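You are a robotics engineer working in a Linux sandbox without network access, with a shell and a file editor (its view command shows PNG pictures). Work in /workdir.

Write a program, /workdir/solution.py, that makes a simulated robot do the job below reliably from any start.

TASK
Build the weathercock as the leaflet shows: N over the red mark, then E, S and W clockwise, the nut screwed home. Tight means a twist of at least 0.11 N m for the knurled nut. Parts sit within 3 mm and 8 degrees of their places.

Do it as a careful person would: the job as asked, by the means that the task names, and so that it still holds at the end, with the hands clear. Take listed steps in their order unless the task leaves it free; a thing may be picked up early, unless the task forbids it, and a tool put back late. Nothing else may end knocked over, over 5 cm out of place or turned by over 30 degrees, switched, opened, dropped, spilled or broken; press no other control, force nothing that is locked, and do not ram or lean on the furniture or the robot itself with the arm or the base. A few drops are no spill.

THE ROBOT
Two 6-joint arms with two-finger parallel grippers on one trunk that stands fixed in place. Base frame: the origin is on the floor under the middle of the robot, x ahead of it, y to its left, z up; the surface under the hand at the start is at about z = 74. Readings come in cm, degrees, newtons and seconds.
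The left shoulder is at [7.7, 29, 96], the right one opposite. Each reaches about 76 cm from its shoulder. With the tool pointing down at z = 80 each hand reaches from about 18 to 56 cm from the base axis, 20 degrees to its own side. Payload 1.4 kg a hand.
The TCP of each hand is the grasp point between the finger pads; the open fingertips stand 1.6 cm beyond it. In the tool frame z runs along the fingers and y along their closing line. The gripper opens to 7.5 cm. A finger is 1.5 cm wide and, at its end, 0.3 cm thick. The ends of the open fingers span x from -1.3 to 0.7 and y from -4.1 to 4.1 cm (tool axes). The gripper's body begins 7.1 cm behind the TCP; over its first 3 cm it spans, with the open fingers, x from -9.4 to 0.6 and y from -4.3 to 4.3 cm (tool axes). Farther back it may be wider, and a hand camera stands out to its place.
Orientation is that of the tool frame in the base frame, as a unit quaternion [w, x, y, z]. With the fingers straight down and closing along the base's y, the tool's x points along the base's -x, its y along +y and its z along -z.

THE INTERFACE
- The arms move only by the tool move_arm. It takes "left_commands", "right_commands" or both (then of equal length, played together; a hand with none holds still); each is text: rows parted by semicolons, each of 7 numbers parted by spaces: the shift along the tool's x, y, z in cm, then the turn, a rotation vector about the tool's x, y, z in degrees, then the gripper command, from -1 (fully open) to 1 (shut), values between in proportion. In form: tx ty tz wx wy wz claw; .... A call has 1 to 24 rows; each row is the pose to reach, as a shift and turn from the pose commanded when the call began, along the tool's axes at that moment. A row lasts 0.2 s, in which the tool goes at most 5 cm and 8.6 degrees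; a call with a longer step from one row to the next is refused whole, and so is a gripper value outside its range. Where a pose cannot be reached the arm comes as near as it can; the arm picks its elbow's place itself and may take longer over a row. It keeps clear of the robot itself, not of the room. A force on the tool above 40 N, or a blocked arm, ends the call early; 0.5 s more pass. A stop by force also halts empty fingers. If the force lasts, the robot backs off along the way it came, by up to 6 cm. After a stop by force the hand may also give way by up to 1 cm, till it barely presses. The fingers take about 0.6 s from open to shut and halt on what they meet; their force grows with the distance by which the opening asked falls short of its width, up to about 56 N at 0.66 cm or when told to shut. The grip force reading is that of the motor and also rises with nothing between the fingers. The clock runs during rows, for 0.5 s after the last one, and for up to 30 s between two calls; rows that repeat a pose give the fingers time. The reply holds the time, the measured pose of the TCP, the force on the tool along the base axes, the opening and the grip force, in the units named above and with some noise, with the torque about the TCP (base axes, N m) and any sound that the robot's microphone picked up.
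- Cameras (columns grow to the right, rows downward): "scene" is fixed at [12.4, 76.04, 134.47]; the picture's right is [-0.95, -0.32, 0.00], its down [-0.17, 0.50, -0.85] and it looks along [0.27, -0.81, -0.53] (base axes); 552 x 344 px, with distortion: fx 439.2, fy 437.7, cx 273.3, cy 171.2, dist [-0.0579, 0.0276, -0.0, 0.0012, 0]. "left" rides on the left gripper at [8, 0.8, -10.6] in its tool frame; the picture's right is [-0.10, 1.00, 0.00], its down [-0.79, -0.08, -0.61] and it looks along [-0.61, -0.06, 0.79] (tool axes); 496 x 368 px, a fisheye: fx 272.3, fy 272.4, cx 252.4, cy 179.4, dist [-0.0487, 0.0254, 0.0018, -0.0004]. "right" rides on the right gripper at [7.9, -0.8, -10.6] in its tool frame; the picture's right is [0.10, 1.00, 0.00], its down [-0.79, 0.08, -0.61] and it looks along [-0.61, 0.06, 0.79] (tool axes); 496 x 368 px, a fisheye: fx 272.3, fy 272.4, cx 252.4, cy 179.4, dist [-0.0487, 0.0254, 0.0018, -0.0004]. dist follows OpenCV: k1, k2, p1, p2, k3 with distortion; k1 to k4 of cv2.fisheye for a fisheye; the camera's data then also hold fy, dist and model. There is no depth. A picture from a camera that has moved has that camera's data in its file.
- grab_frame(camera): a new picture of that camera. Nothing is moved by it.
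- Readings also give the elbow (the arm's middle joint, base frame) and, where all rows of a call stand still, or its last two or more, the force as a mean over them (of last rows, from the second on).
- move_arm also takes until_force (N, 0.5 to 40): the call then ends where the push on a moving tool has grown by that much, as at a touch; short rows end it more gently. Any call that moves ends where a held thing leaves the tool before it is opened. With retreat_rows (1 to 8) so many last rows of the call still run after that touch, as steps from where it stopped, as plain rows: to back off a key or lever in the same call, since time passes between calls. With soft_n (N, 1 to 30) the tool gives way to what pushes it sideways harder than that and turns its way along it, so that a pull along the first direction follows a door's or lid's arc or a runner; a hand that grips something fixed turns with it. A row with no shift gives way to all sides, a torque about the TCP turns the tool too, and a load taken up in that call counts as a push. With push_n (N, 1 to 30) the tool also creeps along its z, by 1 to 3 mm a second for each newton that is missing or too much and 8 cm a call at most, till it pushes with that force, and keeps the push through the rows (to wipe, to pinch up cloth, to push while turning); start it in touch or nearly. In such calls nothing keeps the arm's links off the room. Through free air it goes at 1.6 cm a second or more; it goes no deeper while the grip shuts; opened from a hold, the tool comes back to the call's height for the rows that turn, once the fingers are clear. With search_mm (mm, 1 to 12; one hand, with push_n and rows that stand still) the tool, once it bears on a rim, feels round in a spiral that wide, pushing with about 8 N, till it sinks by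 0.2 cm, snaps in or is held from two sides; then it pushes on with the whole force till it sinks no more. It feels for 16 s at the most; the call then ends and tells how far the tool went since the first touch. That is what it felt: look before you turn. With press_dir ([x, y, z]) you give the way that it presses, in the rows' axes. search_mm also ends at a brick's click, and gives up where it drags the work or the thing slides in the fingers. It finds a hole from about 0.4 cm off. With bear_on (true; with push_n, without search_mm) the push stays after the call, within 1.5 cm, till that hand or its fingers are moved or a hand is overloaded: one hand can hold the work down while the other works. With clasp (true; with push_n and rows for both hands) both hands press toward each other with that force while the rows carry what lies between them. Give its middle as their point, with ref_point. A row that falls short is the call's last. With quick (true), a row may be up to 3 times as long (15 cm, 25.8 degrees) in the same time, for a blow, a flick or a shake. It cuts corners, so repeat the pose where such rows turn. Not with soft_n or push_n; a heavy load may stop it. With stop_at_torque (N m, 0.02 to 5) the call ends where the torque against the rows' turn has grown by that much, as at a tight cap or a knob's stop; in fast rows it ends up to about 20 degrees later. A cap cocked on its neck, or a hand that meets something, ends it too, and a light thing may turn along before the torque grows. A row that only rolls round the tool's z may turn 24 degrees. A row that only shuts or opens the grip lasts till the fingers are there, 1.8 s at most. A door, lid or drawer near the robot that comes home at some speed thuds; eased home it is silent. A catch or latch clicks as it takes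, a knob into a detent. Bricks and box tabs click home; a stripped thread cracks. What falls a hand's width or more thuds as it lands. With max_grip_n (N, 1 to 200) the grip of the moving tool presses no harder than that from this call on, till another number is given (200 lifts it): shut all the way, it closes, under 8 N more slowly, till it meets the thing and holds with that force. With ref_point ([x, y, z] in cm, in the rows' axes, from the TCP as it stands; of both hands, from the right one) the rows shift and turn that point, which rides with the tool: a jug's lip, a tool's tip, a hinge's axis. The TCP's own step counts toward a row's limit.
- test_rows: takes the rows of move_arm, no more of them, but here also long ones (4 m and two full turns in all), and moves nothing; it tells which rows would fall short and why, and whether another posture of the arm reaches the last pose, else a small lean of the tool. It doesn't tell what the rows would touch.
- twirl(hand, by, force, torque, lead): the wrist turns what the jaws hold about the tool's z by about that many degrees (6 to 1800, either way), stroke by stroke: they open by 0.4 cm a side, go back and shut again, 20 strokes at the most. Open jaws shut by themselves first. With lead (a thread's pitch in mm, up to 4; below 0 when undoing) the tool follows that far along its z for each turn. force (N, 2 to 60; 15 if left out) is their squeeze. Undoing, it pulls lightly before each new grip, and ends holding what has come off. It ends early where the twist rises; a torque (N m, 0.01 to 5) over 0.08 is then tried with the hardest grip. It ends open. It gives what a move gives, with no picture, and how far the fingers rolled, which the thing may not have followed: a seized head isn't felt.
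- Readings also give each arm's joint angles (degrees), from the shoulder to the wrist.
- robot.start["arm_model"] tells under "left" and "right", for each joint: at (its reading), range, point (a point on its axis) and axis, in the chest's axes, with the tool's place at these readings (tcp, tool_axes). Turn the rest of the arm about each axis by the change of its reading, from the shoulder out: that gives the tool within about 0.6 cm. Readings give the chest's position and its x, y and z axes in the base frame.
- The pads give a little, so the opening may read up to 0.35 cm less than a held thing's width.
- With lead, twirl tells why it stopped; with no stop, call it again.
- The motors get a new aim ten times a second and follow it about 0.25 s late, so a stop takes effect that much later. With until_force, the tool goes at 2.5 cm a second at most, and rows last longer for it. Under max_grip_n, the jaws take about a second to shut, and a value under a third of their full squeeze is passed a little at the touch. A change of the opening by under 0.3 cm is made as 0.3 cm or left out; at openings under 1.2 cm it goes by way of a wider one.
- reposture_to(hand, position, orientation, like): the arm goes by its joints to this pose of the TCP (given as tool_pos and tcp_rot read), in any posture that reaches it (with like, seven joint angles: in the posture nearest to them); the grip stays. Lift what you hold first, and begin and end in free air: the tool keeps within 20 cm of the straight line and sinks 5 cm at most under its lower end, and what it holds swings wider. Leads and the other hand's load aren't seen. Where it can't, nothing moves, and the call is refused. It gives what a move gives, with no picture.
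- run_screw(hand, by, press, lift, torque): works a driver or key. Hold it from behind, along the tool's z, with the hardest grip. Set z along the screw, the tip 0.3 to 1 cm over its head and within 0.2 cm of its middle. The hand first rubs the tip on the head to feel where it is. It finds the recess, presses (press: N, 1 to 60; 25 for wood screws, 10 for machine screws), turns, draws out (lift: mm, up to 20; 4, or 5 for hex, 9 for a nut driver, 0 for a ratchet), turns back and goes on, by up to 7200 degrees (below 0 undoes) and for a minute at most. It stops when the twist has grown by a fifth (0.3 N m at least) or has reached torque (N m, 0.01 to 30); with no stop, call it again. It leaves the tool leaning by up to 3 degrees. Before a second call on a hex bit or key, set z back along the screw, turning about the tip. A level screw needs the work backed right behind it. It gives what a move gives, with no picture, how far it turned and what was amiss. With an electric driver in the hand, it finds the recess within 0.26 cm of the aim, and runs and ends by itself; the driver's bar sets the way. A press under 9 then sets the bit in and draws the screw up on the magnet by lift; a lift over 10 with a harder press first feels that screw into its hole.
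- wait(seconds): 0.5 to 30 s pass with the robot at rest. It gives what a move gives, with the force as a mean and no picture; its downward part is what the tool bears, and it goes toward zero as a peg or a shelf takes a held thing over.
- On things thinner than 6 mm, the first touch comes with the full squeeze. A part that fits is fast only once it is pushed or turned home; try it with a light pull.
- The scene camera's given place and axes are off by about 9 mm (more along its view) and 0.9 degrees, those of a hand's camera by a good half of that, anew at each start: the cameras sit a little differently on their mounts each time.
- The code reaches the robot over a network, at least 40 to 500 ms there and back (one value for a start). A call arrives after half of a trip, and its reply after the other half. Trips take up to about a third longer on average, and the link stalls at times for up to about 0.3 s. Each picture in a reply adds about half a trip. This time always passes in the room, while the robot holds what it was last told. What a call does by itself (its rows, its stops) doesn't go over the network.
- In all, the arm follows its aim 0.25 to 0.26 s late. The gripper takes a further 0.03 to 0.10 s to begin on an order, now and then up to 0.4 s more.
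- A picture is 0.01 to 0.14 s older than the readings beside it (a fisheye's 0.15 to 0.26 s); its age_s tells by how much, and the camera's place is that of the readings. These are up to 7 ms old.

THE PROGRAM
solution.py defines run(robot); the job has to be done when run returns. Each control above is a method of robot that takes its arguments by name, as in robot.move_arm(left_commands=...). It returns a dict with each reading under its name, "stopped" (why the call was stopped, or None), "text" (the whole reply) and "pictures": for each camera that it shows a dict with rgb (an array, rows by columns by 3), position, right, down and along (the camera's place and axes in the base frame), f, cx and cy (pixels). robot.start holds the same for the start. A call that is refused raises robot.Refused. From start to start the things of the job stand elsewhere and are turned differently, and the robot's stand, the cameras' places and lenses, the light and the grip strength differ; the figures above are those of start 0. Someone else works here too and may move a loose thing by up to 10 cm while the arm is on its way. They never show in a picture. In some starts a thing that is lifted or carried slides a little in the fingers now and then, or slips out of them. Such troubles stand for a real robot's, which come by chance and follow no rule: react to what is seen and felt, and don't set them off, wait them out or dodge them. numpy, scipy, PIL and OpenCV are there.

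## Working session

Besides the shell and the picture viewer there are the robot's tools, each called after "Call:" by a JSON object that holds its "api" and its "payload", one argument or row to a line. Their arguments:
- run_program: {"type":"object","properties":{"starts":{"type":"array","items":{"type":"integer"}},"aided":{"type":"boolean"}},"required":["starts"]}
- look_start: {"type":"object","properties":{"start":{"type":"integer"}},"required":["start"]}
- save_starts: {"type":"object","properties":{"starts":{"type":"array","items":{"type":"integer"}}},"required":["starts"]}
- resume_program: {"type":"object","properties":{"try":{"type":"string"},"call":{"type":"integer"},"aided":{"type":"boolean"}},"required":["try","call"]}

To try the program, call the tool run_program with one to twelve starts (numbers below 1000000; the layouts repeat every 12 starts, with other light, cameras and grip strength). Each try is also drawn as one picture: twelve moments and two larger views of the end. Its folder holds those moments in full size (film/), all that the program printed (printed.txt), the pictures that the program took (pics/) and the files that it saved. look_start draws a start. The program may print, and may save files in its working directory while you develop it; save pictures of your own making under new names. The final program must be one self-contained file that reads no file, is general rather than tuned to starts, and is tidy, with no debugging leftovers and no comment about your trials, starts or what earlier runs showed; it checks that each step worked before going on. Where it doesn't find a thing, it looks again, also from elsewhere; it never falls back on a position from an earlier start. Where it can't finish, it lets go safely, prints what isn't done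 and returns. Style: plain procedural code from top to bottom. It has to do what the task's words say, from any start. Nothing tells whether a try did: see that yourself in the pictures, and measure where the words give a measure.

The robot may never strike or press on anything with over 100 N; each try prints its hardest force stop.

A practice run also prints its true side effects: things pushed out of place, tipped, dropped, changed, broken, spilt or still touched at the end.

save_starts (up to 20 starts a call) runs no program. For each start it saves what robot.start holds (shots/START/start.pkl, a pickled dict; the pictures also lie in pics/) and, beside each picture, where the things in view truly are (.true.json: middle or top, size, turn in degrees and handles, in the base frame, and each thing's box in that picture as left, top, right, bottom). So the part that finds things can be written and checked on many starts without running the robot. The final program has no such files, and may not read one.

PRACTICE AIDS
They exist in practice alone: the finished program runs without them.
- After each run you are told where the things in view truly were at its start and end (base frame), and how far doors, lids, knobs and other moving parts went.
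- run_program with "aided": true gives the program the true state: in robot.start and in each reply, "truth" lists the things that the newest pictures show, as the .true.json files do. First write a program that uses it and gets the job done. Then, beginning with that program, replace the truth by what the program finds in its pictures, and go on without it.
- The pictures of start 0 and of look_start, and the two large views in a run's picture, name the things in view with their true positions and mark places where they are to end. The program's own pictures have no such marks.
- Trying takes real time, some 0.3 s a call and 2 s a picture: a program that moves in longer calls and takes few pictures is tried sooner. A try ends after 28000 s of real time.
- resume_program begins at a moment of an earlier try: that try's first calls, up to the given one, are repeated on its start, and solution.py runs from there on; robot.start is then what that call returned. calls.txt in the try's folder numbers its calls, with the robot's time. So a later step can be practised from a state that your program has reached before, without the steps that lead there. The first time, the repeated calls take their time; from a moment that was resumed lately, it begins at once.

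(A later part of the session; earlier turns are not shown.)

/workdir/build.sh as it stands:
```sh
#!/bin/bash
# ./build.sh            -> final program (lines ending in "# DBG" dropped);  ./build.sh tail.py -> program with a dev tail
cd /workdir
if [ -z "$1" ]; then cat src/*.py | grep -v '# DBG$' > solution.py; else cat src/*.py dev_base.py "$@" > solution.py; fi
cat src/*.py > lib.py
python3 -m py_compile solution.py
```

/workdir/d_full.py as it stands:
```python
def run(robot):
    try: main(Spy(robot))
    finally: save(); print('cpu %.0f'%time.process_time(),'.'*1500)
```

```bash
cd /workdir && cat src/a_geometry.py src/b_motion.py src/c_camera.py
```

```text
"""Builds the weathercock with two arms that calibrate themselves from their hand cameras.

Lengths are in cm and angles in degrees. A pose is a 4 x 4 matrix in the base frame.
"""
import itertools
import math

import cv2
import numpy as np
from scipy import optimize, sparse
from scipy.spatial import ConvexHull
from scipy.spatial.transform import Rotation

TABLE = 74.0
HANDS = ("left", "right")
SIDE = {"left": 1, "right": -1}
OTHER = {"left": "right", "right": "left"}


class Failed(Exception):
    """A step did not work; the text says which and why."""


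# ---------------------------------------------------------------- poses

def shift(x=0.0, y=0.0, z=0.0):
    pose = np.eye(4)
    pose[:3, 3] = x, y, z
    return pose


def turn(axis, angle):
    """A turn about the axis "x", "y" or "z"."""
    i, j = {"x": (1, 2), "y": (2, 0), "z": (0, 1)}[axis]
    c, s = math.cos(math.radians(angle)), math.sin(math.radians(angle))
    pose = np.eye(4)
    pose[i, i], pose[i, j], pose[j, i], pose[j, j] = c, -s, s, c
    return pose


def twist(step):
    """The pose of a shift (three numbers) and a rotation vector (three more)."""
    pose = shift(*step[:3])
    pose[:3, :3] = cv2.Rodrigues(np.radians(np.array(step[3:], float)))[0]
    return pose


def untwist(pose):
    return np.r_[pose[:3, 3], Rotation.from_matrix(pose[:3, :3]).as_rotvec(degrees=True)]


def inverse(pose):
    return np.linalg.inv(pose)


def carry(pose, points):
    return np.asarray(points, float) @ pose[:3, :3].T + pose[:3, 3]


def about(point, move):
    """The move, given in base axes, made about a point."""
    return shift(*point) @ move @ shift(*-np.asarray(point, float))


def length(vectors):
    return np.linalg.norm(vectors, axis=-1)


def unit(vectors):
    return vectors / (length(vectors)[..., None] + 1e-12)


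def wrap(angle, period=360.0):
    return (angle + period / 2) % period - period / 2


def heading(vector):
    return math.degrees(math.atan2(vector[1], vector[0]))


def angle_between(a, b):
    return math.degrees(math.acos(np.clip(unit(np.asarray(a, float)) @ unit(np.asarray(b, float)), -1, 1)))


def gap_between(a, b):
    """How far two poses are apart: distance and angle."""
    step = untwist(inverse(a) @ b)
    return length(step[:3]), length(step[3:])


def differ(a, b, distance, angle):
    """Whether two poses are farther apart than a distance or an angle."""
    return max(np.divide(gap_between(a, b), (distance, angle))) > 1


def tool_pose(point, azimuth, tilt, roll=0.0):
    """The tool at a point, its fingers leaning by tilt from straight down toward the azimuth."""
    return shift(*point) @ turn("z", azimuth) @ turn("y", 180 - tilt) @ turn("z", roll)


# ---------------------------------------------------------------- the arms' kinematics

LOW = np.array([-148.0, -88, 2, -88, 2, -118])
HIGH = np.array([173.0, 118, 175, 88, 178, 118])
UPPER_ARM, FOREARM = 26.4, math.hypot(6, 24.5)
STRAIGHT = math.degrees(math.atan2(6, 24.5))
WRIST_TO_TOOL = shift(4.4, 0, 16.63)
LINK_MASS = np.array([1.4, 1.0, 0.45, 0.4, 0.7])
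FLEX = np.array([0, 0.03, 0.07, 0.35, 0.75, 0])
SLACK = np.array([0, 0, 0, 0.12, 0, 0])
arms = {hand: {} for hand in HANDS}


def chain(hand, q):
    """The frames of the six joints and of the tool."""
    s = SIDE[hand]
    frames = [shift(6, 30 * s, 96) @ turn("z", -s * q[0])]
    frames.append(frames[-1] @ shift(2, 0, 0) @ turn("y", q[1]))
    frames.append(frames[-1] @ shift(0, 0, UPPER_ARM) @ turn("y", q[2]))
    frames.append(frames[-1] @ shift(-6, 0, 24.5) @ turn("y", q[3]))
    frames.append(frames[-1] @ shift(0, 0, 7.4) @ turn("x", -s * (q[4] - 90)))
    frames.append(frames[-1] @ turn("z", -s * q[5]))
    frames.append(frames[-1] @ WRIST_TO_TOOL)
    return np.array(frames)


def joint_axes(hand, frames):
    s = SIDE[hand]
    return frames[np.arange(6), :3, [2, 1, 1, 1, 0, 2]] * np.array([-s, 1, 1, 1, -s, -s])[:, None]


def jacobian(hand, frames, point):
    """Shift of a point on the hand (rows 0 to 2) and its turn (rows 3 to 5) for a degree of each joint."""
    axes = joint_axes(hand, frames)
    return np.vstack([np.radians(np.cross(axes, point - frames[:6, :3, 3])).T, axes.T])


def joints_of(hand, poses):
    """The joint angles that give a tool pose or an array of them; beyond the reach the elbow is stretched."""
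    s = SIDE[hand]
    x, y, z = np.moveaxis(poses[..., :3, :] @ np.r_[-WRIST_TO_TOOL[:3, 3], 1] - (6, 30 * s, 96), -1, 0)
    swing = np.arctan2(y, x)
    axes = np.moveaxis((poses[..., 0, :3] + 1j * poses[..., 1, :3]) * np.exp(-1j * swing)[..., None], -1, 0)
    pitch = np.arctan2(axes[2].real, poses[..., 2, 2])
    pitch = pitch + 2 * math.pi * (pitch < -0.5)
    out, up = np.hypot(x, y) - 2 - 7.4 * np.sin(pitch), z - 7.4 * np.cos(pitch)
    bend = np.arccos(np.clip((out ** 2 + up ** 2 - UPPER_ARM ** 2 - FOREARM ** 2) / (2 * UPPER_ARM * FOREARM), -1, 1))
    shoulder = np.arctan2(out, up) - np.arctan2(FOREARM * np.sin(bend), UPPER_ARM + FOREARM * np.cos(bend))
    elbow = bend + math.radians(STRAIGHT)
    yaw = math.pi / 2 + s * np.arcsin(np.clip(axes[2].imag, -1, 1))
    roll = -s * np.arctan2(axes[0].imag, axes[1].imag)
    return np.degrees(np.stack([-s * swing, shoulder, elbow, pitch - shoulder - elbow, yaw, roll], -1))


def weight_torque(hand, q):
    """The torque of the arm's weight on each joint, in N m."""
    frames = chain(hand, q)
    at = frames[:, :3, 3]
    middles = np.vstack([(at[1:4] + at[2:5]) / 2, at[4], carry(frames[5], [0.5, 0, 7])])
    mass = np.triu(np.ones((6, 5)), -1) * LINK_MASS
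    lever = mass @ middles - mass.sum(1)[:, None] * at[:6]
    axes = joint_axes(hand, frames)
    return 0.0981 * (lever[:, 0] * axes[:, 1] - lever[:, 1] * axes[:, 0])


def sag(hand, q):
    """How far the links hang past the motors under their weight."""
    torque = weight_torque(hand, q)
    return arms[hand]["flex"] * torque + arms[hand]["slack"] * np.tanh(torque / 0.03)


def true_chain(hand, q, play=0.0):
    """The frames of the links where they truly are, at the readings q."""
    return arms[hand]["stand"] @ chain(hand, q + arms[hand]["offset"] + sag(hand, q) + play)


def rough_readings(hand, poses):
    """The joint readings for true tool poses, leaving out the sag."""
    return joints_of(hand, inverse(arms[hand]["stand"]) @ poses) - arms[hand]["offset"]


def readings_for(hand, pose):
    """The joint readings at which the tool truly has the pose."""
    q = rough_readings(hand, pose)
    return q - sag(hand, q) - arms[hand]["stance"]["play"]


def joint_room(hand, q):
    """Degrees left to the nearest joint's end, to the stretched elbow or to the wrist's dead point."""
    stretch = q[..., 2] + min(0, arms[hand]["offset"][2]) - STRAIGHT - 4
    return np.minimum(np.minimum(q - LOW, HIGH - q).min(-1), np.minimum(stretch / 2, 80 - abs(q[..., 4] - 90)))


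# ---------------------------------------------------------------- moving

FRICTION = np.array([(0.29, 0.17, 0.1, 0.31, 0.42, 0.34), (0, 0.085, 0.07, 0.24, 0.4, 0)])
STIFFNESS = np.array([1.4, 1.4, 1.4, 0.175, 0.175, 0.175])
BACKLASH = 0.16
WIDEST = 7.5
link = {}


def take_stance(hand, play):
    """Notes how the arm stands now; pictures share that note till the arm moves again."""
    arm = arms[hand]
    arm["stance"] = {"q": arm["q"], "gap": arm["gap"], "play": play, "frames": true_chain(hand, arm["q"], play)}


def read(reply, hand):
    """Takes an arm's readings out of a reply; the tool's position refines the rounded joint angles.

    The first joint has backlash: the arm's swing follows its motor only once that is taken up.
    """
    arm = arms[hand]
    q = np.array(reply[hand + "_joint angles"], float)[[0, 1, 3, 4, 5, 6]]
    frames = chain(hand, q)
    moves = jacobian(hand, frames, frames[6, :3, 3])[:3]
    miss = np.array(reply[hand + "_tool_pos"]) - frames[6, :3, 3]
    q += moves.T @ np.linalg.solve(moves @ moves.T + 0.01 * np.eye(3), miss)
    arm["motor"] = q.copy()
    q[0] = np.clip(arm.get("swing", q[0]), q[0] - BACKLASH, q[0] + BACKLASH)
    arm.update(q=q, swing=q[0], gap=reply[hand + "_finger_gap"], reply=reply)
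    take_stance(hand, arm["stance"]["play"] if "stance" in arm else np.zeros(6))


def connect(robot):
    link["robot"] = robot
    take_as_stated(robot.start)
    for hand, arm in arms.items():
        read(robot.start, hand)
        arm.update(aim=arm["q"].copy(), way=np.zeros(6), bias=np.zeros(6), opening=WIDEST)


def tool(hand):
    """Where the tool truly is."""
    return arms[hand]["stance"]["frames"][6]


def send(hand, aims, **options):
    """Plays a list of joint aims as rows."""
    arm = arms[hand]
    poses = [chain(hand, arm["aim"])[6]]
    steps = []
    for before, after in zip([arm["aim"]] + aims, aims):
        distance, angle = gap_between(poses[-1], chain(hand, after)[6])
        count = max(1, math.ceil(max(distance / 4.2, angle / 7.5)))
        for k in range(1, count + 1):
            steps.append(before + (after - before) * k / count)
            poses.append(chain(hand, steps[-1])[6])
    claw = 1 - 2 * arm["opening"] / WIDEST
    for first in range(0, len(steps), 24):
        rows = [np.r_[untwist(inverse(poses[first]) @ pose), claw] for pose in poses[first + 1:first + 25]]
        text = "; ".join(" ".join("%.4f" % value for value in row) for row in rows)
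        try:
            reply = link["robot"].move_arm(**{hand + "_commands": text}, **options)
        except link["robot"].Refused as refusal:
            raise Failed("a move of the %s arm was refused (%s)" % (hand, refusal))
        read(reply, hand)
        arm["aim"] = steps[first + len(rows) - 1]
        if reply["stopped"] or any("out of reach" in key for key in reply):
            arm.update(aim=arm["motor"].copy(), way=np.zeros(6))
            raise Failed("the %s arm did not get there (%s)" % (hand, reply["stopped"] or "out of reach"))


def friction(hand, q):
    """How far a joint's aim has to lead before it moves; that grows with the weight on it."""
    return FRICTION[0] + FRICTION[1] * abs(weight_torque(hand, q))


def follow(hand, path, push=0.0):
    """Runs through joint readings, each joint's aim leading by its friction in the way that it goes, and by push."""
    arm = arms[hand]
    here, way, lead, aims = arm["q"].copy(), arm["way"].copy(), arm["bias"] + push, []
    for q in path:
        moving = abs(q - here) > 0.025
        way = np.where(moving, np.sign(q - here), way)
        if not aims and (way != arm["way"]).any():
            aims.append(here + lead + 0.8 * friction(hand, here) * way)
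        if moving[0] and way[0] * (here[0] - arm["swing"]) < 0:
            arm["swing"] = here[0]
        here = np.where(moving, q, here)
        aims.append(q + lead + friction(hand, q) * way)
    aims = [np.clip(aim, LOW + 0.3, HIGH - 0.3) for aim in aims]
    for aim in aims:
        aim[2] = max(aim[2], STRAIGHT + 3)
    arm["way"] = way
    send(hand, aims + aims[-1:])


def relax(hand):
    """Lets the arm stay where it is without pressing on anything."""
    follow(hand, [arms[hand]["q"]])


def push_down(hand, point, force):
    """How far the joints' aims have to lead to press a point of the hand straight down with so many newtons."""
    return -0.01 * force * np.degrees(jacobian(hand, arms[hand]["stance"]["frames"], point)[2]) / STIFFNESS


def learn_bias(hand, share=1.0):
    """In free air, what the joints lag beyond their friction is a bias of the motors."""
    arm = arms[hand]
    arm["bias"] += share * (arm["aim"] - arm["q"] - friction(hand, arm["q"]) * arm["way"] - arm["bias"])


def eased(count):
    """Shares of a move that starts and ends gently."""
    return (1 - np.cos(math.pi * np.arange(1, count + 1) / count)) / 2


def between(start, end, share):
    return start @ twist(untwist(inverse(start) @ end) * share)


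def glide(hand, pose, speed=6.0):
    """Moves the tool to a pose in a straight line, at about so many cm a second."""
    distance, angle = gap_between(tool(hand), pose)
    count = 1 + math.ceil(5 * max(distance, angle / 4) / speed)
    follow(hand, [readings_for(hand, between(tool(hand), pose, share)) for share in eased(count)])


def grip(hand, opening, force=200):
    """Opens or shuts the fingers, pressing with so many newtons at most; gives their gap."""
    arm = arms[hand]
    arm["opening"] = opening
    send(hand, [arm["aim"]] * 3, max_grip_n=force)
    return arm["gap"]


def miss_of(pose, goal):
    """The shift and the turn, in base axes, that take a pose to the goal."""
    return np.r_[goal[:3, 3] - pose[:3, 3], untwist(goal @ inverse(pose))[3:]]


def nudge(hand, point, move):
    """Shifts and turns a point of the hand a little, by one step of the aims in which few joints turn back."""
    arm, slack = arms[hand], np.repeat((0.02, 0.4), 3)
    moves = jacobian(hand, arm["stance"]["frames"], point) / slack[:, None]
    risk = (0.14 * length(moves.T)) ** 2
    trials = [(way, *optimize.nnls(np.vstack([moves * way, 0.7 * np.eye(6)]), np.r_[move / slack, np.zeros(6)]))
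              for way in np.array(list(itertools.product((-1, 1), repeat=6)))]
    way, steps, _ = min(trials, key=lambda trial: trial[2] ** 2 + risk @ (trial[0] != arm["way"]))
    aim = arm["aim"] + way * (steps + 0.8 * friction(hand, arm["q"]) * abs(way - arm["way"]))
    arm["way"] = way
    send(hand, [np.clip(aim, LOW + 0.3, HIGH - 0.3)] * 2)


def settle(hand, pose, within):
    """Creeps up on a pose; where something is in the way, the arm is left without pressing on it."""
    for _ in range(4):
        miss = miss_of(tool(hand), pose)
        if length(miss[:3]) < within and length(miss[3:]) < 1.5:
            return
        nudge(hand, tool(hand)[:3, 3], miss)
    relax(hand)


# ---------------------------------------------------------------- the hand cameras

def take_as_stated(start):
    """Takes the arms to be as drawn, and each hand camera's lens and place to be as the first pictures state."""
    for hand, arm in arms.items():
        arm.update(stand=np.eye(4), offset=np.zeros(6), flex=FLEX.copy(), slack=SLACK.copy())
        picture = start["pictures"][hand]
        camera, given = shift(*picture["position"]), shift(*start[hand + "_tool_pos"])
        camera[:3, :3] = Rotation.from_matrix(np.c_[picture["right"], picture["down"], picture["along"]]).as_matrix()
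        given[:3, :3] = Rotation.from_quat(np.roll(start[hand + "_tcp_rot"], -1)).as_matrix()
        arm["mount"] = inverse(given) @ camera
        arm["lens"] = {"focus": np.array([picture["f"], picture["fy"]]), "size": picture["rgb"].shape[1::-1],
                       "middle": np.array([picture["cx"], picture["cy"]]), "bend": np.array(picture["dist"])}


def bent(lens, angle):
    k, square = lens["bend"].tolist(), angle * angle
    return 1 + square * (k[0] + square * (k[1] + square * (k[2] + square * k[3])))


def to_pixels(lens, points):
    """Where points, given in the camera's frame, show in its picture."""
    out = np.hypot(points[..., 0], points[..., 1]) + 1e-9
    angle = np.arctan2(out, points[..., 2])
    return lens["middle"] + lens["focus"] * points[..., :2] * (angle * bent(lens, angle) / out)[..., None]


def to_rays(lens, pixels):
    flat = (np.asarray(pixels, float) - lens["middle"]) / lens["focus"]
    out = length(flat) + 1e-9
    angle = out
    for _ in range(6):
        angle = out / bent(lens, angle)
    return np.concatenate([flat * (np.sin(angle) / out)[..., None], np.cos(angle)[..., None]], -1)


def project(view, points):
    return to_pixels(view["lens"], carry(inverse(view["camera"]), points))


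def cast(view, pixels, height=TABLE):
    """Where the rays through pixels meet a level plane."""
    rays = to_rays(view["lens"], pixels) @ view["camera"][:3, :3].T
    eye = view["camera"][:3, 3]
    return eye + rays * ((height - eye[2]) / np.minimum(rays[..., 2], -1e-3))[..., None]


def sample(image, pixels):
    """The image's values at an array of pixels, which has two leading axes."""
    return cv2.remap(image, np.ascontiguousarray(pixels, np.float32), None, cv2.INTER_LINEAR)


def place_view(view):
    """Works out the arms' links and the view's camera from the readings, with the play that the joints had."""
    for hand, stance in view["stances"].items():
        stance["frames"] = true_chain(hand, stance["q"], stance["play"])
    view["camera"] = view["stances"][view["hand"]]["frames"][6] @ arms[view["hand"]]["mount"]


def stances_now():
    return {hand: arm["stance"] for hand, arm in arms.items()}


def look(hand):
    """A new view from the hand's camera."""
    rgb = link["robot"].grab_frame(camera=hand)["pictures"][hand]["rgb"]
    view = {"hand": hand, "rgb": rgb, "image": rgb.astype(np.float32), "lens": arms[hand]["lens"],
            "table": arms[hand].get("table"), "stances": stances_now()}
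    place_view(view)
    return view
```

```bash
cd /workdir && cat src/j_planning.py src/k_looking.py
```

```text
# ---------------------------------------------------------------- planning grasps

SEATS = {"large ball": 2.4, "hub": 7.0, "small ball": 10.0, "ring": 13.2, "arrow": 14.0, "nut": 17.3, "cockerel": 17.75}
BEARINGS = {"N": 180, "E": 90, "S": 0, "W": -90, "arrow": -70, "cockerel": -70}
SPINDLE, PEG, LIFT, ABOVE, BACK_OFF = 19.6, 1.6, 4.0, 2.0, 5.0
ROD, BREAST = (3.0, 0, 0.8), (0, 0, 5.2)
# Where on the fingers a thing may be held, as x and z of the tool, and what that costs.
PINCHES = [(-0.1, 0.2, 0), (0.05, 0.7, 0.2), (0.15, 1.05, 0.8), (0.35, 1.33, 3.0), (-0.1, 1.3, 3.0)]
UPRIGHT, ENDWISE = [turn("x", 90), turn("x", -90)], [turn("z", 90), turn("z", -90)]
known_grasps = {}


def spins(step, end=360):
    return [turn("z", angle) for angle in range(0, end, step)]


# For each part: the points to hold it by, the closing lines there, its width, and what that costs.
ARM_HOLDS = [((2.2, 0, 0.8), UPRIGHT, 0.5, 0.5), (ROD, UPRIGHT, 0.5, 1), ((4.0, 0, 0.8), UPRIGHT, 0.5, 2.5),
             ((0, 0, 0.8), spins(180), 1.6, 0), ((0, 0, 0), UPRIGHT, 3.2, 0), (ROD, spins(180), 0.5, 4),
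             ((0, 0, -0.8), ENDWISE, 1.0, 3)] + [((0, side * y, z), ENDWISE, 1.6, 5) for side in (-1, 1)
                                                for y, z in ((0.45, 0.1), (0.76, 0.8), (0.45, 1.5))]
HOLDS = {"large ball": [((0, 0, 2.3), spins(360), 5.3, 0)], "small ball": [((0, 0, 1.6), spins(360), 3.7, 0)],
         "ring": [((0, 0, 0.53), spins(360), 2.4, 0)], "nut": [((0, 0, 0.7), spins(360), 2.8, 0)],
         "hub": [((0, 0, 2.4), spins(10, 90), 2.6, 0)],
         "arrow": [((0, 0, 1.2), [spin], 2.4, 5 * spin[0, 1] ** 2) for spin in spins(15)]
         + [((0, 0, 2.1), spins(30), 2.4, 6)] + [((x, 0, 1.2), UPRIGHT, 0.5, 8) for x in (-3, 3)],
         "cockerel": [((0, 0, 1.1), spins(30), 3.2, 1), (BREAST, spins(180), 1.0, 0)],
         **dict.fromkeys(LETTERS, ARM_HOLDS)}


def grasps_of(name):
    """The ways to hold a part: the tool's pose in its frame, the point held, the width there and the cost.

    Each also tells from how far back the hand comes, and how much wider than usual it opens.
    """
    if name not in known_grasps:
        points, known_grasps[name] = skin(SHAPES[name]), []
        manner = {"back": BACK_OFF * (1 + (name == "cockerel")), "wider": 1.5 * (name in ("arrow", "cockerel"))}
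        for point, axes, width, cost in HOLDS[name]:
            for axis, angle, (x, z, extra) in itertools.product(axes, range(0, 360, 2 if name in ROUND else 4), PINCHES):
                pose = shift(*point) @ axis @ turn("y", angle) @ shift(-x, 0, -z)
                if (outside(gripper(width + 0.5), carry(inverse(pose), points)).min() > 0.14
                        and outside(gripper(width + 1.0), carry(shift(0, 0, 2) @ inverse(pose), points)).min() > 0.14):
                    known_grasps[name].append({"pose": pose, "point": point, "width": width, "cost": cost + extra, **manner})
    return known_grasps[name]


def mark_tried(name, grasp):
    """Makes a grasp and those like it dearer, so that another is chosen if the part has to be taken again."""
    for other in grasps_of(name):
        other["cost"] += 4 * (abs(other["pose"] - grasp["pose"]).max() < 0.3)


def symmetries(name):
    """The turns about its axis that leave a part as it is."""
    return spins(10 if name in ROUND else 90 if name == "hub" else 360)


def seats_of(name):
    """The poses in which a part is built in, and what each costs."""
    foot = things["foot"]["pose"]
    if name in LETTERS:
        hub = place_of(things["hub"]) if things["hub"]["on"] else foot @ shift(0, 0, SEATS["hub"])
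        sockets = [hub @ spin @ shift(SOCKET_OUT, 0, 1.6) for spin in symmetries("hub")]
        return [(max(sockets, key=lambda socket: socket[:3, 0] @ (foot @ turn("z", BEARINGS[name]))[:3, 0]), 0)]
    seat = foot @ shift(0, 0, SEATS[name]) @ turn("z", BEARINGS.get(name, 0))
    if name in BEARINGS:
        return [(seat @ spin, 30 * (k > 0)) for k, spin in enumerate(spins(30))]
    return [(seat @ spin, 0) for spin in symmetries(name)]


def entry_height(name):
    """How far above its seat a part begins to go on."""
    return PEG if name in LETTERS else SPINDLE - SEATS[name]


def free_spots(name):
    """The emptiest spot in each of some patches of the table near the robot."""
    others = [sample_points(thing) for thing in things.values() if thing["name"] != name and not thing["hand"]]
    others = np.vstack(others + [carry(things["foot"]["pose"], lathe((10, 0)))])
    spots = []
    for x, y in itertools.product((28, 38), (-28, -14, 0, 14, 28)):
        patch = np.array(list(itertools.product(np.arange(x, x + 10, 1.5), np.arange(y - 6, y + 7, 1.5))))
        room = length(patch[:, None] - others[:, :2]).min(1)
        spots.append((room.max(), patch[room.argmax()]))
    return [spot for room, spot in sorted(spots, key=lambda item: abs(item[1][1]) / 4 - min(item[0], 12))[:7]]


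def start_stations(thing):
    """The pose of a lying part, and those into which the shutting fingers would turn it if they came askew."""
    name, pose = thing["name"], thing["pose"]
    stations = [{"kind": "start", "group": "start", "pose": pose @ spin, "cost": 0} for spin in symmetries(name)]
    if name in LETTERS and abs(pose[2, 1]) > 0.9:
        point, skews, cost = ROD, (25, 40, 50, 60), 0.12
    elif name == "cockerel" and pose[2, 2] > 0.9:
        point, skews, cost = BREAST, (12, 20, 28, 36, 44), 0.5
    else:
        return stations
    return stations + [{"kind": "skew", "group": "start", "pose": about(carry(pose, point), turn("z", side * skew)) @ pose,
                        "point": point, "cost": 3 + cost * skew} for skew in skews for side in (-1, 1)]


def rest_stations(name):
    """Poses in which a part may be put down for a new grasp; those that look the same form a group."""
    stations, period = [], 360 // len(symmetries(name))
    for underside, cost in ({"back": 0, "front": 0, "end": 2} if name in LETTERS else {"base": 0}).items():
        rest = rest_pose(name, underside)
        stations += [{"kind": "rest", "group": (underside, k, yaw % period * (name not in ROUND)), "cost": cost,
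                      "pose": shift(*spot) @ turn("z", yaw) @ rest}
                     for k, spot in enumerate(free_spots(name)) for yaw in range(0, 360, 18)]
    return stations


def opening_for(grasp, kind):
    """How wide the fingers open round a part."""
    spare = {"skew": 3.0 if grasp["point"] == ROD else 6.0, "seat": 1.0}.get(kind, 1.4)
    return min(WIDEST, grasp["width"] + spare + grasp["wider"])


def rise_from(name, kind):
    return entry_height(name) + ABOVE if kind == "seat" else LIFT


def reach_costs(hand, name, stations, grasps):
    """For each station and grasp what the arm's posture costs there and above; endless where it cannot be had."""
    tools, points = np.array([grasp["pose"] for grasp in grasps]), np.array([grasp["point"] for grasp in grasps])
    corners = np.vstack([PALM_SHAPE["corners"], *finger_pieces(2.5)[:2]])
    grace = np.array([grasp.get("grace", 0) for grasp in grasps])
    costs = np.full((len(stations), len(grasps)), np.inf)
    for row, station in zip(costs, stations):
        upward = station["pose"][2] @ tools
        allowed = (upward[:, 2] < 0.1) & ((abs(upward[:, 1]) < 0.3) | (station["kind"] == "seat"))
        allowed &= (points == station.get("point", points)).all(1)
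        allowed[allowed] = (upward[allowed, :3] @ corners.T).min(1) + upward[allowed, 3] > TABLE + 0.08 - grace[allowed]
        poses = station["pose"] @ tools[allowed]
        ends = np.array([poses, shift(0, 0, rise_from(name, station["kind"])) @ poses, poses @ shift(0, 0, -grasps[0]["back"])])
        readings = rough_readings(hand, ends)
        room, stretch = joint_room(hand, readings).min(0), np.maximum(0, STRAIGHT + 32 - readings[..., 2].min(0))
        needed = {"rest": 8, "seat": 5}.get(station["kind"], 1.5) - 10 * grace[allowed]
        row[allowed] = np.where(room > needed, 12 / np.maximum(room, 1) + (stretch / 4) ** 2, np.inf)
        row += station["cost"]
    return costs + [5 + grasp["cost"] / 2 for grasp in grasps]


def room_at(hand, thing, station, grasp, obstacles):
    """The least clearance while the open hand comes to a station or leaves it, and while it lifts or lowers the part."""
    name, kind, pose = thing["name"], station["kind"], station["pose"] @ grasp["pose"]
    gap, rise = opening_for(grasp, kind), rise_from(name, kind)
    itself = [(thing["shape"], thing["pose"] if kind == "skew" else station["pose"])]
    steps = [(pose @ shift(0, 0, -back), gap, itself) for back in np.arange(0, grasp["back"] + 0.1, BACK_OFF / 3)]
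    steps += [(shift(0, 0, height) @ pose, grasp["width"], []) for height in np.linspace(rise, 1.5, math.ceil(rise / 2))]
    grace = grasp.get("grace", 0)
    least = 3 * height_of(gripper(gap), pose) - 0.15 + 3 * grace
    if kind in ("rest", "skew"):
        least = min(least, separation([(thing["shape"], station["pose"])], obstacles) - (0.2 if kind == "skew" else 1.5))
    for step, gap, more in steps:
        q = rough_readings(hand, step)
        if least < 0.1 or joint_room(hand, q) < 1:
            return -1.0
        least = min(least, clearance(hand, q, obstacles + more, gap, floor=False) + grace)
    return least


def cheapest_chain(thing, stations, obstacles, most):
    """Searches the graph of stations and grasps, testing for room only along the ways that look best."""
    grasps = grasps_of(thing["name"])
    if thing["hand"]:
        grasps = grasps + [{**thing["grasp"], "pose": inverse(thing["pose"]), "grace": 0.35}]
    costs = np.array([reach_costs(hand, thing["name"], stations, grasps) for hand in HANDS])
    if thing["hand"]:
        costs[1 - HANDS.index(thing["hand"]), :, -1] = np.inf
    hands, at, held = np.nonzero(costs < np.inf)
    weights, tested = costs[hands, at, held], np.zeros(len(at), bool)
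    groups = list(dict.fromkeys(["start", "goal"] + [station["group"] for station in stations]))
    members = [len(stations) + groups.index(station["group"]) for station in stations]
    first_hold = len(stations) + len(groups)
    holds, size = first_hold + hands * len(grasps) + held, first_hold + 2 * len(grasps)
    start = first_hold + (HANDS.index(thing["hand"]) + 1) * len(grasps) - 1 if thing["hand"] else len(stations)
    goal = len(stations) + 1
    for _ in range(300):
        graph = sparse.csr_matrix((np.r_[weights, np.full(len(stations), 0.001)],
                                   (np.r_[at, :len(stations)], np.r_[holds, members])), (size, size))
        (come, go), (before, _) = sparse.csgraph.dijkstra(graph, False, [start, goal], True)
        if come[goal] > most:
            return None
        nodes = [goal]
        while nodes[0] != start:
            nodes.insert(0, before[nodes[0]])
        chosen = [k for a, b in zip(nodes, nodes[1:]) for k in np.flatnonzero((at == min(a, b)) & (holds == max(a, b)))]
        if tested[chosen].all():
            return [(HANDS[hands[k]], grasps[held[k]], stations[at[k]]) for k in chosen]
        through = weights + np.minimum(come[at] + go[holds], come[holds] + go[at])
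        for k in chosen:
            rivals = np.flatnonzero(~tested & (at == at[k]) & (through < come[goal] + 6))
            for rival in [] if tested[k] else [k, *rivals[np.argsort(through[rivals])[:15]]]:
                if not tested[rival]:
                    room = room_at(HANDS[hands[rival]], thing, stations[at[rival]], grasps[held[rival]], obstacles)
                    weights[rival] += max(0, 0.4 / room - 0.8) if room >= 0.1 else 1e4
                    tested[rival] = True
                    if room >= 0.3:
                        break
    return None


def plan(thing, aside=False, built=()):
    """The grasps that bring a part to its seat, or only aside, as a list of (hand, grasp, station), or None.

    The parts named in built are taken to be in their seats.
    """
    name = thing["name"]
    obstacles = [(bulk_of(other), seats_of(key)[0][0] if key in built else place_of(other))
                 for key, other in things.items() if key != name] + [(TRUNK, np.eye(4))]
    starts = [] if thing["hand"] else start_stations(thing)
    if aside:
        return cheapest_chain(thing, starts + [{**rest, "group": "goal"} for rest in rest_stations(name)], obstacles, 100)
    seats = [{"kind": "seat", "group": "goal", "pose": seat, "cost": cost} for seat, cost in seats_of(name)]
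    return (cheapest_chain(thing, starts + seats, obstacles, 15 if thing["hand"] else 21)
            or cheapest_chain(thing, starts + seats + rest_stations(name), obstacles, 100))


# ---------------------------------------------------------------- looking closely

def viewpoints(hand, target, distances):
    """Tool poses all round a point that have it in the picture, well clear of the fingers."""
    cameras = [tool_pose(target, azimuth, tilt, roll) @ shift(0, 0, -distance) @ turn("x", -14) @ inverse(arms[hand]["mount"])
               for azimuth in range(0, 360, 20) for tilt in (12, 30, 45, 60, 72) for roll in range(0, 360, 45)
               for distance in distances]
    return np.array(cameras)


def observe(hand, points, eyes, shun):
    """Takes the hand's camera to where it shows the points well, from another side than the eyes.

    The arm keeps away from the shapes in shun as well; if it has no such place, it goes out of the way.
    """
    target = points.mean(0)
    poses = viewpoints(hand, target, (16, 20, 25, 32, 40, 50))
    readings = rough_readings(hand, poses)
    rays = (poses @ arms[hand]["mount"])[:, :3, 3] - target
    costs = length(rays) + abs(readings - arms[hand]["q"]).max(1) / 15
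    for eye in eyes:
        costs *= 1 + 1.5 * (unit(rays) @ unit(eye - target)) ** 2
    obstacles, found = obstacles_for(hand) + shun, []
    scene = robot_pieces({OTHER[hand]: arms[OTHER[hand]]["stance"]}) + [
        (thing["shape"], place_of(thing)) for thing in things.values()]
    for k in np.argsort(costs):
        if len(found) > 40 or found and costs[k] > min(found)[0]:
            break
        if joint_room(hand, readings[k]) > 4 and clearance(hand, readings[k], obstacles) > MARGIN + 0.5:
            shown = np.mean(first_hits(scene, target + rays[k], points)[0] > 1 - 0.4 / length(rays[k]))
            found.append((costs[k] / (0.25 + shown), k))
    for _, k in sorted(found)[:4]:
        corners = find_path(hand, readings[k], MARGIN)
        if corners:
            return run_along(hand, corners)
    park(hand)
```

```bash
cd /workdir && cat src/l_handling.py
```

```text
# ---------------------------------------------------------------- picking up and putting down

def tool_for(thing, pose):
    """The tool's pose that gives a held thing that pose."""
    return pose @ inverse(thing["pose"])


def gap_suits(hand, grasp):
    return max(0.25, grasp["width"] - 0.5) < arms[hand]["gap"] < grasp["width"] + 0.3


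def think_again(thing, views):
    """Tries from close by whether a thing is turned, turned over or another letter; tells whether it is."""
    name, others = thing["name"], [other for other in things.values() if other is not thing]
    if name in LETTERS:
        guesses = [(letter, flip) for letter in LETTERS for flip in (np.eye(4), about(ROD, turn("x", 180)))]
    else:
        guesses = [(name, spin) for spin in spins(15, 90) if name == "hub"]
    best, verdict = max(worth(thing, views) + 0.12, PLAINLY_THERE + 0.4), None
    for kind, change in guesses:
        rival = on_table({**thing, "shape": SHAPES[kind], "pose": thing["pose"] @ change}, 0.2, 3)
        fit([rival], views, others, play=False)
        if not things[kind]["on"] and worth(rival, views) > best:
            best, verdict = worth(rival, views), (kind, rival["pose"])
    if verdict:
        say("rethought", name, verdict[0], "%.2f %.2f" % (worth(thing, views), best))  # DBG
        thing["pose"] = things[verdict[0]]["pose"]
        things[verdict[0]]["pose"] = verdict[1]
    return bool(verdict)


def pick_up(thing, hand, grasp, station):
    """Looks at the thing closely on the way in, takes it, lifts it and looks how it sits in the fingers.

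    If it lies a little otherwise than was thought, it is left for a new plan.
    """
    name, opening, views = thing["name"], opening_for(grasp, station["kind"]), []
    relative = inverse(thing["pose"]) @ station["pose"] @ grasp["pose"]
    approach(hand, thing["pose"] @ relative @ shift(0, 0, -grasp["back"]), opening)
    for back, ahead, speed in ((grasp["back"], 2.0, 6.0), (2.0, 0.0, 3.0)):
        learn_bias(hand, 0.5)
        views.append(look(hand))
        before = thing["pose"]
        fit([on_table(thing, 0.2, 3)], views, things.values())
        say("seen", back, moved(thing, before), "like %.2f" % likeness(thing, views[-1:]), truth(name))  # DBG
        if len(views) == 1 and think_again(thing, views):
            return
        if worth(thing, views[-1:]) < PLAINLY_THERE:
            lose(name)
            raise Failed("the %s is not where it was" % name)
        if differ(thing["pose"], before, 1.0, 10):
            return glide(hand, tool(hand) @ shift(0, 0, back - grasp["back"]))
        glide(hand, thing["pose"] @ relative @ shift(0, 0, -ahead), speed)
    pose = thing["pose"] @ relative
    settle(hand, pose, 0.12)
    off = untwist(inverse(pose) @ tool(hand))  # DBG
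    mark_tried(name, grasp)
    grip(hand, 0.0)
    say("off", off, "gap", arms[hand]["gap"], grasp["width"], untwist(inverse(pose) @ tool(hand))[:3])  # DBG
    if not gap_suits(hand, grasp):
        grip(hand, opening)
        raise Failed("the fingers did not get the %s as planned" % name)
    held = inverse(tool(hand)) @ pose @ inverse(grasp["pose"])
    thing.update(hand=hand, grasp=grasp, pose=shift(0, -carry(held, grasp["point"])[1], 0) @ held,
                 pivot=np.array(grasp["point"], float), taken=tool(hand), leans=False)
    glide(hand, shift(0, 0, LIFT) @ tool(hand))
    learn_bias(hand)
    refit_held(thing, [look(hand)], 0.4 if station["kind"] == "skew" else 0.15)


def refit_held(thing, views, slide=0.15, more=()):
    """Finds how a thing sits in the fingers; if it suits badly, the thing is taken to have swung between the pads.

    One camera alone tells little along its line of sight, so the thing is moved less that way then.
    """
    before, trials, both = thing["pose"], [], len(views) > 1
    befores = [other["pose"] for other in [thing, *more]]  # DBG
    for swing in (0, -10, 10, -22, 22, -36, 36):
        thing["pose"] = about(carry(before, thing["pivot"]), turn("y", swing)) @ before
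        loosen(thing, (slide, 0.04, slide if both else slide / 2), (1.5, 15 * slide, 1.5), turn("y", -37))
        fit([thing, *more], views, things.values(), (12, 6, 3), play=both)
        trials.append((thing["support"] - 0.08 * (swing != 0), thing["pose"]))
        slide = 0.5
        if trials[0][0] > 0.55:
            break
    thing["support"], thing["pose"] = max(trials, key=lambda trial: trial[0])
    say("in hand", arms[thing["hand"]]["gap"], *[moved(*pair) for pair in zip([thing, *more], befores)], "like %.2f" % likeness(thing, views), truth(thing["name"]), len(trials) > 1 and np.array([t[0] for t in trials]) if len(trials) > 1 else None)  # DBG
    if not gap_suits(thing["hand"], thing["grasp"]) or thing["support"] < 0.3:
        raise Failed("the %s has slipped" % thing["name"])


def lower(thing, goal, speed=4.0):
    """Lowers a held thing to a pose in short steps and presses lightly; it stops where the thing hangs."""
    above, aim, press = place_of(thing)[2, 3] - goal[2, 3], np.inf, 0.1
    while 0.12 < above < aim + 0.75 and press < 1:
        aim = max(above - 1.2, 0) - press
        glide(thing["hand"], tool_for(thing, shift(0, 0, aim) @ goal), speed)
        press += 0.35 * (above < 1.2)
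        above = place_of(thing)[2, 3] - goal[2, 3]
    say("lower", place_of(thing)[:3, 3] - goal[:3, 3], "%.1f" % gap_between(place_of(thing), goal)[1], arms[thing["hand"]]["reply"][thing["hand"] + "_contact_force"])  # DBG


def let_go(thing, kind):
    hand = thing["hand"]
    thing.update(pose=place_of(thing), hand=None, pivot=thing["shape"]["middle"])
    relax(hand)
    grip(hand, np.clip(arms[hand]["gap"] + 1, opening_for(thing["grasp"], kind), WIDEST))
    arms[hand]["bias"] = np.zeros(6)
    glide(hand, tool(hand) @ shift(0, 0, -thing["grasp"]["back"]), 4.0)


def put_down(thing, hand, grasp, station):
    rest = station["pose"]
    travel(hand, readings_for(hand, tool_for(thing, shift(0, 0, LIFT) @ rest)))
    refit_held(thing, [look(hand)])
    spare = max(0.0, 0.1 - height_of(gripper(arms[hand]["gap"]), tool_for(thing, rest)))
    glide(hand, tool_for(thing, shift(0, 0, spare + 1.0) @ rest))
    learn_bias(hand, 0.6)
    lower(thing, shift(0, 0, spare) @ rest, 2.0)
    let_go(thing, "rest")
    thing["pose"] = rest
    views = [look(hand)]
    fit([on_table(thing, 0.3, 4)], views, things.values(), (12, 6, 3), play=False)
    say("lies", moved(thing, rest), "like %.2f" % likeness(thing, views), truth(thing["name"]))  # DBG
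    if worth(thing, views) < PLAINLY_THERE:
        lose(thing["name"])
        raise Failed("the %s does not lie as it was put" % thing["name"])


def put_back(thing):
    """Lays a held part down where it was taken up, however it sits in the fingers; its place is not known then."""
    travel(thing["hand"], readings_for(thing["hand"], shift(0, 0, LIFT) @ thing["taken"]))
    lower(thing, shift(0, 0, 0.1) @ thing["taken"] @ thing["pose"], 2.0)
    let_go(thing, "rest")
    lose(thing["name"])


# ---------------------------------------------------------------- building in

SEATED = 0.28


def weathercock(slide=0.12):
    """Lets a fit move what is built so far: the foot on the table, and the hub and the arrow round the spindle."""
    parts = [loosen(things["foot"], slide, (0, 0, 0.7))]
    for name, swing in (("hub", 1.5), ("arrow", 4.0)):
        if things[name]["on"]:
            things[name]["pivot"] = np.zeros(3)
            parts.append(loosen(things[name], 0.02, (0, 0, swing)))
    return parts


def both_views():
    return [look(hand) for hand in HANDS]


def seat_of(thing, height=0.0):
    """The pose of a part at a height over the seat that it is being brought to."""
    return shift(0, 0, height) @ place_of(things[thing["base"]]) @ thing["seat"]


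def nose_of(thing, pose):
    """Where the point of a part that goes on first is, with the part in that pose."""
    return carry(pose, (0, 0, -PEG * (thing["name"] in LETTERS)))


def off_seat(thing):
    return nose_of(thing, place_of(thing)) - nose_of(thing, seat_of(thing))


def sight(thing):
    """Takes the held part's and the weathercock's places from both cameras."""
    refit_held(thing, both_views(), more=weathercock())
    if things["foot"]["support"] < 0.4:
        raise Failed("the foot is not where it was")


def next_aim(misses):
    """The likeliest place of a hole, from where it is seen, when goes at some places have missed it."""
    spots = np.array(list(itertools.product(np.linspace(-0.4, 0.4, 21), repeat=2)))
    odds = (1 + (length(spots) / 0.2) ** 2) ** -3
    for miss in misses:
        odds *= 1 - 0.7 * np.exp(-0.5 * (length(spots - miss) / 0.09) ** 2)
    return spots[odds.argmax()]


def touch_down(thing, goal):
    """Centres a held part just over a pose and then sets it down a little deeper than that."""
    hand = thing["hand"]
    for height in (1.0, 0.55):
        glide(hand, tool_for(thing, shift(0, 0, height) @ goal), 3.0)
        learn_bias(hand, 0.5)
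    for left in range(7, -1, -1):
        nose = nose_of(thing, place_of(thing))
        x, y, z = nose_of(thing, goal) - nose
        if math.hypot(x, y) < 0.05 and z > -0.4 or not left:
            say("over", -np.array([x, y, z]), 7 - left)  # DBG
            return nudge(hand, nose, np.r_[x, y, min(z, 0) - 0.45, 0, 0, 0])
        nudge(hand, nose, np.r_[x, y, np.clip(z + 0.3, -0.2, 0.2), 0.3 * miss_of(place_of(thing), goal)[3:]])


def work_in(thing):
    """Presses a part that hangs straight down where it is, turning it to and fro and urging it to all sides."""
    hand, nose = thing["hand"], nose_of(thing, place_of(thing))
    upright = about(nose, twist(miss_of(place_of(thing), seat_of(thing)) * (0, 0, 0, 1, 1, 1))) @ tool(hand)
    path = [readings_for(hand, upright)] * 2
    for share in np.linspace(0, 1, 20):
        sway = 0.25 * math.sin(math.pi * share) * np.exp(4j * math.pi * share)
        wiggle = shift(sway.real, sway.imag) @ turn("z", 2.5 * math.sin(4 * math.pi * share))
        path.append(readings_for(hand, about(nose, wiggle) @ upright))
    follow(hand, path, push_down(hand, nose, 3.0))
    say("worked", off_seat(thing), "by", nose_of(thing, place_of(thing)) - nose, miss_of(seat_of(thing), place_of(thing))[3:])  # DBG


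def slide_home(thing):
    """Lowers a part that has entered, and works it in wherever it hangs."""
    for _ in range(4):
        lower(thing, seat_of(thing))
        height = off_seat(thing)[2]
        if height < 0.2:
            return
        work_in(thing)
        if off_seat(thing)[2] > height - 0.15:
            return


def work_home(thing):
    """Has some goes at bringing a held part onto its seat; tells whether it is seen to be there."""
    rise, misses = entry_height(thing["name"]), []
    for _ in range(7):
        touch_down(thing, shift(*next_aim(misses)) @ seat_of(thing, rise))
        say("touched", off_seat(thing) - (0, 0, rise), "aim", next_aim(misses))  # DBG
        if off_seat(thing)[2] > rise - 0.3:
            work_in(thing)
        if off_seat(thing)[2] < rise - 0.3:
            slide_home(thing)
        sight(thing)
        if SEATED < off_seat(thing)[2] < rise - 0.3:
            slide_home(thing)
            sight(thing)
        say("down", off_seat(thing))  # DBG
        if off_seat(thing)[2] < SEATED:
            return True
        misses.append(off_seat(thing)[:2])
    return False


def eye_of(hand):
    return carry(tool(hand), arms[hand]["mount"][:3, 3])


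def watch(thing, eyes):
    """Brings the free hand's camera to where it shows the held part going on, from another side than the eyes."""
    hand, rise = thing["hand"], entry_height(thing["name"])
    mouth = lathe(*[(0.7, z - 0.8 * (thing["name"] not in LETTERS)) for z in (0.1, 0.8, 1.5)], sides=8)
    shun = [(shape, shift(0, 0, -share * (rise + ABOVE)) @ pose)
            for shape, pose in robot_pieces({hand: arms[hand]["stance"]}) for share in (0, 0.5, 1)]
    observe(OTHER[hand], nose_of(thing, seat_of(thing, rise)) + mouth, eyes, shun)


def leave_in_seat(thing):
    """Lets go of a part and makes sure that it sits in its seat, looking again from elsewhere if in doubt."""
    name, watcher = thing["name"], OTHER[thing["hand"]]
    let_go(thing, "seat")
    for _ in range(3):
        thing.update(pose=thing["seat"], on=thing["base"])
        views, parts = both_views(), [part for part in weathercock() if part is not thing]
        fit([loosen(thing, (0.04, 0.04, 0.3), (1, 1, 3))] + parts, views, things.values())
        say("seated", moved(thing, thing["seat"]), "like %.2f" % likeness(thing, views), truth(name))  # DBG
        if worth(thing, views) > PLAINLY_THERE and thing["pose"][2, 3] - thing["seat"][2, 3] < SEATED:
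            return park(watcher)
        observe(watcher, sample_points(thing), [eye_of(hand) for hand in HANDS], [])
    lose(name)
    raise Failed("the %s does not sit in its place" % name)


def insert(thing, hand, grasp, station):
    """Builds a held part in, with the other hand's camera watching; one that has slid is left for a new plan."""
    name, over, held = thing["name"], entry_height(thing["name"]) + ABOVE, thing["pose"]
    thing["base"] = "hub" if name in LETTERS else "foot"
    thing["seat"] = inverse(place_of(things[thing["base"]])) @ station["pose"]
    travel(hand, readings_for(hand, tool_for(thing, seat_of(thing, over))))
    eyes = [eye_of(hand)]
    for _ in range(3):
        watch(thing, eyes)
        eyes.append(eye_of(OTHER[hand]))
        sight(thing)
        if differ(inverse(thing["pose"]), inverse(held), 0.7, 8):
            return
        if work_home(thing):
            return leave_in_seat(thing)
        glide(hand, tool_for(thing, seat_of(thing, over)), 4.0)
    raise Failed("the %s does not go on" % name)
```

```bash
cd /workdir && cat src/m_nut.py src/n_main.py && ./build.sh d_full.py
```

```text
# ---------------------------------------------------------------- screwing the nut home

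NUT_HOME, NUT_OPENING, NUT_SQUEEZE, NUT_TWIST = 16.55, 4.6, 22, 0.18


def nut_tool(azimuth):
    """The tool's pose with its pads on the nut. It leans, because it cannot reach over the spindle upright."""
    return tool_pose(carry(place_of(things["nut"]), (0, 0, 0.65)), azimuth, 55) @ shift(-0.05, 0, -0.7)


def widest_stroke(hand):
    """The azimuths, clockwise, of the widest arc that the hand can make round the nut."""
    obstacles = [(thing["shape"], place_of(thing)) for thing in things.values()]

    def is_free(azimuth):
        q = rough_readings(hand, nut_tool(azimuth))
        return joint_room(hand, q) > 14 and clearance(hand, q, obstacles, NUT_OPENING) > 0.4

    return max([list(run) for free, run in itertools.groupby(range(150, -151, -10), is_free) if free] + [[]], key=len)


def swing(hand, azimuth):
    """Swings the hand round the nut; gives the twist that it reads there, against a clockwise turn."""
    start = heading(tool(hand)[:3, 2])
    shares = eased(2 + math.ceil(abs(azimuth - start) / 8))
    follow(hand, [readings_for(hand, nut_tool(start + (azimuth - start) * share)) for share in shares])
    return arms[hand]["reply"][hand + "_torque"][2]


def follow_nut(views):
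    """Fits the weathercock to the views; gives the nut's height over the table."""
    nut = things["nut"]
    fit([loosen(nut, (0.01, 0.01, 0.1), 0)] + weathercock(), views, things.values())
    say("nut", "%.2f s%.2f" % (nut["pose"][2, 3], nut["support"]), truth("nut"), truth("foot"))  # DBG
    if nut["support"] < 0.4:
        raise Failed("the nut is not where it was")
    return nut["pose"][2, 3]


def turn_nut(hand, arc, idle):
    """One stroke, step by step, which ends where the nut is tight; gives the twist that held there, else 0.

    Idle holds, for each step, the twists read while nothing resisted; these come from the joints' friction.
    """
    settle(hand, nut_tool(arc[0]), 0.2)
    if not 2.3 < grip(hand, 0.0, NUT_SQUEEZE) < 3.0:
        raise Failed("the fingers missed the nut")
    held = 0.0
    for azimuth in arc[1:]:
        read_twist, usual = swing(hand, azimuth), np.median(idle[azimuth])
        link.setdefault("tw", []).append(round(100 * (read_twist - usual)))  # DBG
        if read_twist - usual > NUT_TWIST:
            held = np.mean([link["robot"].wait(seconds=0.5)[hand + "_torque"][2] for _ in range(3)]) - usual
            if held > NUT_TWIST:
                break
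        else:
            idle[azimuth].append(read_twist)
    say("stroke", link.pop("tw"), held)  # DBG
    grip(hand, NUT_OPENING)
    return held * (held > NUT_TWIST)


def screw_home():
    """Turns the nut till it is seen at the end of its thread and is felt to be tight."""
    hand, arc = max(((hand, widest_stroke(hand)) for hand in HANDS), key=lambda item: len(item[1]))
    if len(arc) < 5:
        raise Failed("no hand can swing round the nut")
    middle = arc[len(arc) // 2]
    park(OTHER[hand])
    approach(hand, nut_tool(middle) @ shift(0, 0, -BACK_OFF), NUT_OPENING)
    follow_nut([look(hand)])
    glide(hand, nut_tool(middle), 3.0)
    swing(hand, arc[0])
    idle = {azimuth: [swing(hand, azimuth)] for azimuth in arc[1:]}
    heights, held = [], 0.0
    while True:
        views = [look(hand)]
        swing(hand, arc[0])
        learn_bias(hand, 0.5)
        heights.append(follow_nut(views + [look(hand)]))
        near_home = heights[-1] < NUT_HOME + 0.35
        if held and near_home:
            break
        if len(heights) > 5 and heights[-6] - heights[-1] < 0.03:
            raise Failed("the nut jams or does not get tight")
        held = turn_nut(hand, arc if near_home else arc[:-1:3] + arc[-1:], idle)
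    swing(hand, middle)
    glide(hand, tool(hand) @ shift(0, 0, -BACK_OFF), 4.0)
    things["nut"]["tight"] = True
    print("The nut is home; it held a twist of %.2f N m." % held)


# ---------------------------------------------------------------- the job

def is_over_seat(thing, height):
    return "seat" in thing and length(off_seat(thing)[:2]) < 1.0 and off_seat(thing)[2] < height


def withdraw(hand):
    """Takes the hand straight back and up from where it has worked, as far as that is clear."""
    thing, obstacles = held_by(hand), obstacles_for(hand)
    if thing and is_over_seat(thing, rise_from(thing["name"], "seat")):
        return glide(hand, tool_for(thing, seat_of(thing, rise_from(thing["name"], "seat"))), 4.0)
    for back, up in [(0, 3)] if thing else [(3, 0), (3, 0), (0, 4), (0, 4)]:
        pose = shift(0, 0, up) @ tool(hand) @ shift(0, 0, -back)
        q, room = rough_readings(hand, pose), clearance(hand, arms[hand]["q"], obstacles)
        if room < 6 and joint_room(hand, q) > 3 and clearance(hand, q, obstacles) > min(1.0, room - 0.3):
            glide(hand, pose, 4.0)


def free_hands():
    """After a failed step: leaves what is still held in a safe place and takes the hands away."""
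    for hand, arm in arms.items():
        relax(hand)
        thing = held_by(hand)
        if thing and not gap_suits(hand, thing["grasp"]) and is_over_seat(thing, entry_height(thing["name"]) + 0.5):
            leave_in_seat(thing)
        elif thing and arm["gap"] < 0.15:
            lose(thing["name"])
        if not held_by(hand) and arm["opening"] == 0:
            grip(hand, min(WIDEST, arm["gap"] + 1.6))
        withdraw(hand)
    for thing in filter(None, map(held_by, HANDS)):
        put_back(thing)


def take_stock(troubled):
    """Finds out where everything is, calibrating first if need be; for what is missing it looks again from new places."""
    for scatter in (0, 6, 12, 18)[troubled:]:
        if "calibrated" not in link:
            take_as_stated(link["robot"].start)
        views = look_round(scatter)
        if "calibrated" not in link:
            calibrate(views)
        survey(views, fallen=scatter > 0)
        lost = [name for name, thing in things.items() if is_lost(thing)]
        checkpoint("surveyed")  # DBG
        if not lost:
            return
    if set(lost) - {"leaflet", "rack"}:
        raise Failed("not found: " + ", ".join(lost))


def move_aside(thing):
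    """Takes a part to a free spot on the table; tells whether there was a way to."""
    for _ in range(4):
        steps = plan(thing, aside=True)
        say("aside", thing["name"], steps and " > ".join(describe(*step) for step in steps))  # DBG
        if steps is None:
            return False
        if thing["hand"]:
            put_down(thing, *steps[0])
            return True
        pick_up(thing, *steps[0])
    return False


def loose_near(thing, reach):
    """The other loose parts within reach of a thing, the nearest first."""
    points = sample_points(thing)[:, :2]
    apart = {name: length(sample_points(things[name])[:, None, :2] - points).min() for name in PARTS
             if not things[name]["on"] and name != thing["name"]}
    return [things[name] for name in sorted(apart, key=apart.get) if apart[name] < reach]


def clear_site(name):
    """Before a part is built in, moves away later parts near the foot that could not be got at afterwards."""
    for thing in loose_near(things["foot"], 12):
        if PARTS.index(thing["name"]) > PARTS.index(name) and not thing.get("reachable"):
            thing["reachable"] = bool(plan(thing, built=PARTS[:PARTS.index(thing["name"])])) or move_aside(thing)


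def build_in(name):
    """Brings a part to its seat, by way of the table wherever it needs another grasp."""
    for _ in range(14):
        thing = things[name]
        if thing["on"]:
            return
        steps = plan(thing)
        say(name, steps and " > ".join(describe(*step) for step in steps))  # DBG
        if steps is None:
            if thing["hand"] or not any(move_aside(other) for other in loose_near(thing, 15)):
                break
        elif not thing["hand"]:
            pick_up(thing, *steps[0])
        elif steps[0][2]["kind"] == "seat":
            insert(thing, *steps[0])
        else:
            put_down(thing, *steps[0])
        checkpoint(name)  # DBG
    raise Failed("no way to bring the %s to its place" % name)


def to_do():
    """The steps of the leaflet that are still open."""
    steps = [name for name in PARTS if not things[name]["on"]]
    if not things["nut"].get("tight"):
        steps.insert(len(steps) - ("cockerel" in steps), "screwing")
    return steps


def build():
    for step in to_do():
        if step == "screwing":
            screw_home()
            checkpoint(step)  # DBG
            continue
        if step != PARTS[0]:
            clear_site(step)
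        build_in(step)


def attempt(*actions):
    """Runs some actions in turn; tells whether they all worked."""
    try:
        for action in actions:
            action()
    except (Failed, ValueError) as trouble:
        print("Trouble: %s." % trouble)
        if not isinstance(trouble, Failed): __import__("traceback").print_exc(file=__import__("sys").stdout)  # DBG
        checkpoint("trouble")  # DBG
        return False
    return True


def run(robot):
    connect(robot)
    for name in ["foot", "leaflet", "rack"] + PARTS:
        lose(name)
    for troubles in range(8):
        if attempt(lambda: take_stock(troubles > 0), build):
            break
        if not (attempt(free_hands) or attempt(free_hands)):
            break
    for hand in HANDS:
        attempt(lambda: park(hand))
    print("Not done: %s." % ", ".join(to_do()) if to_do() else "The weathercock is built.")
```

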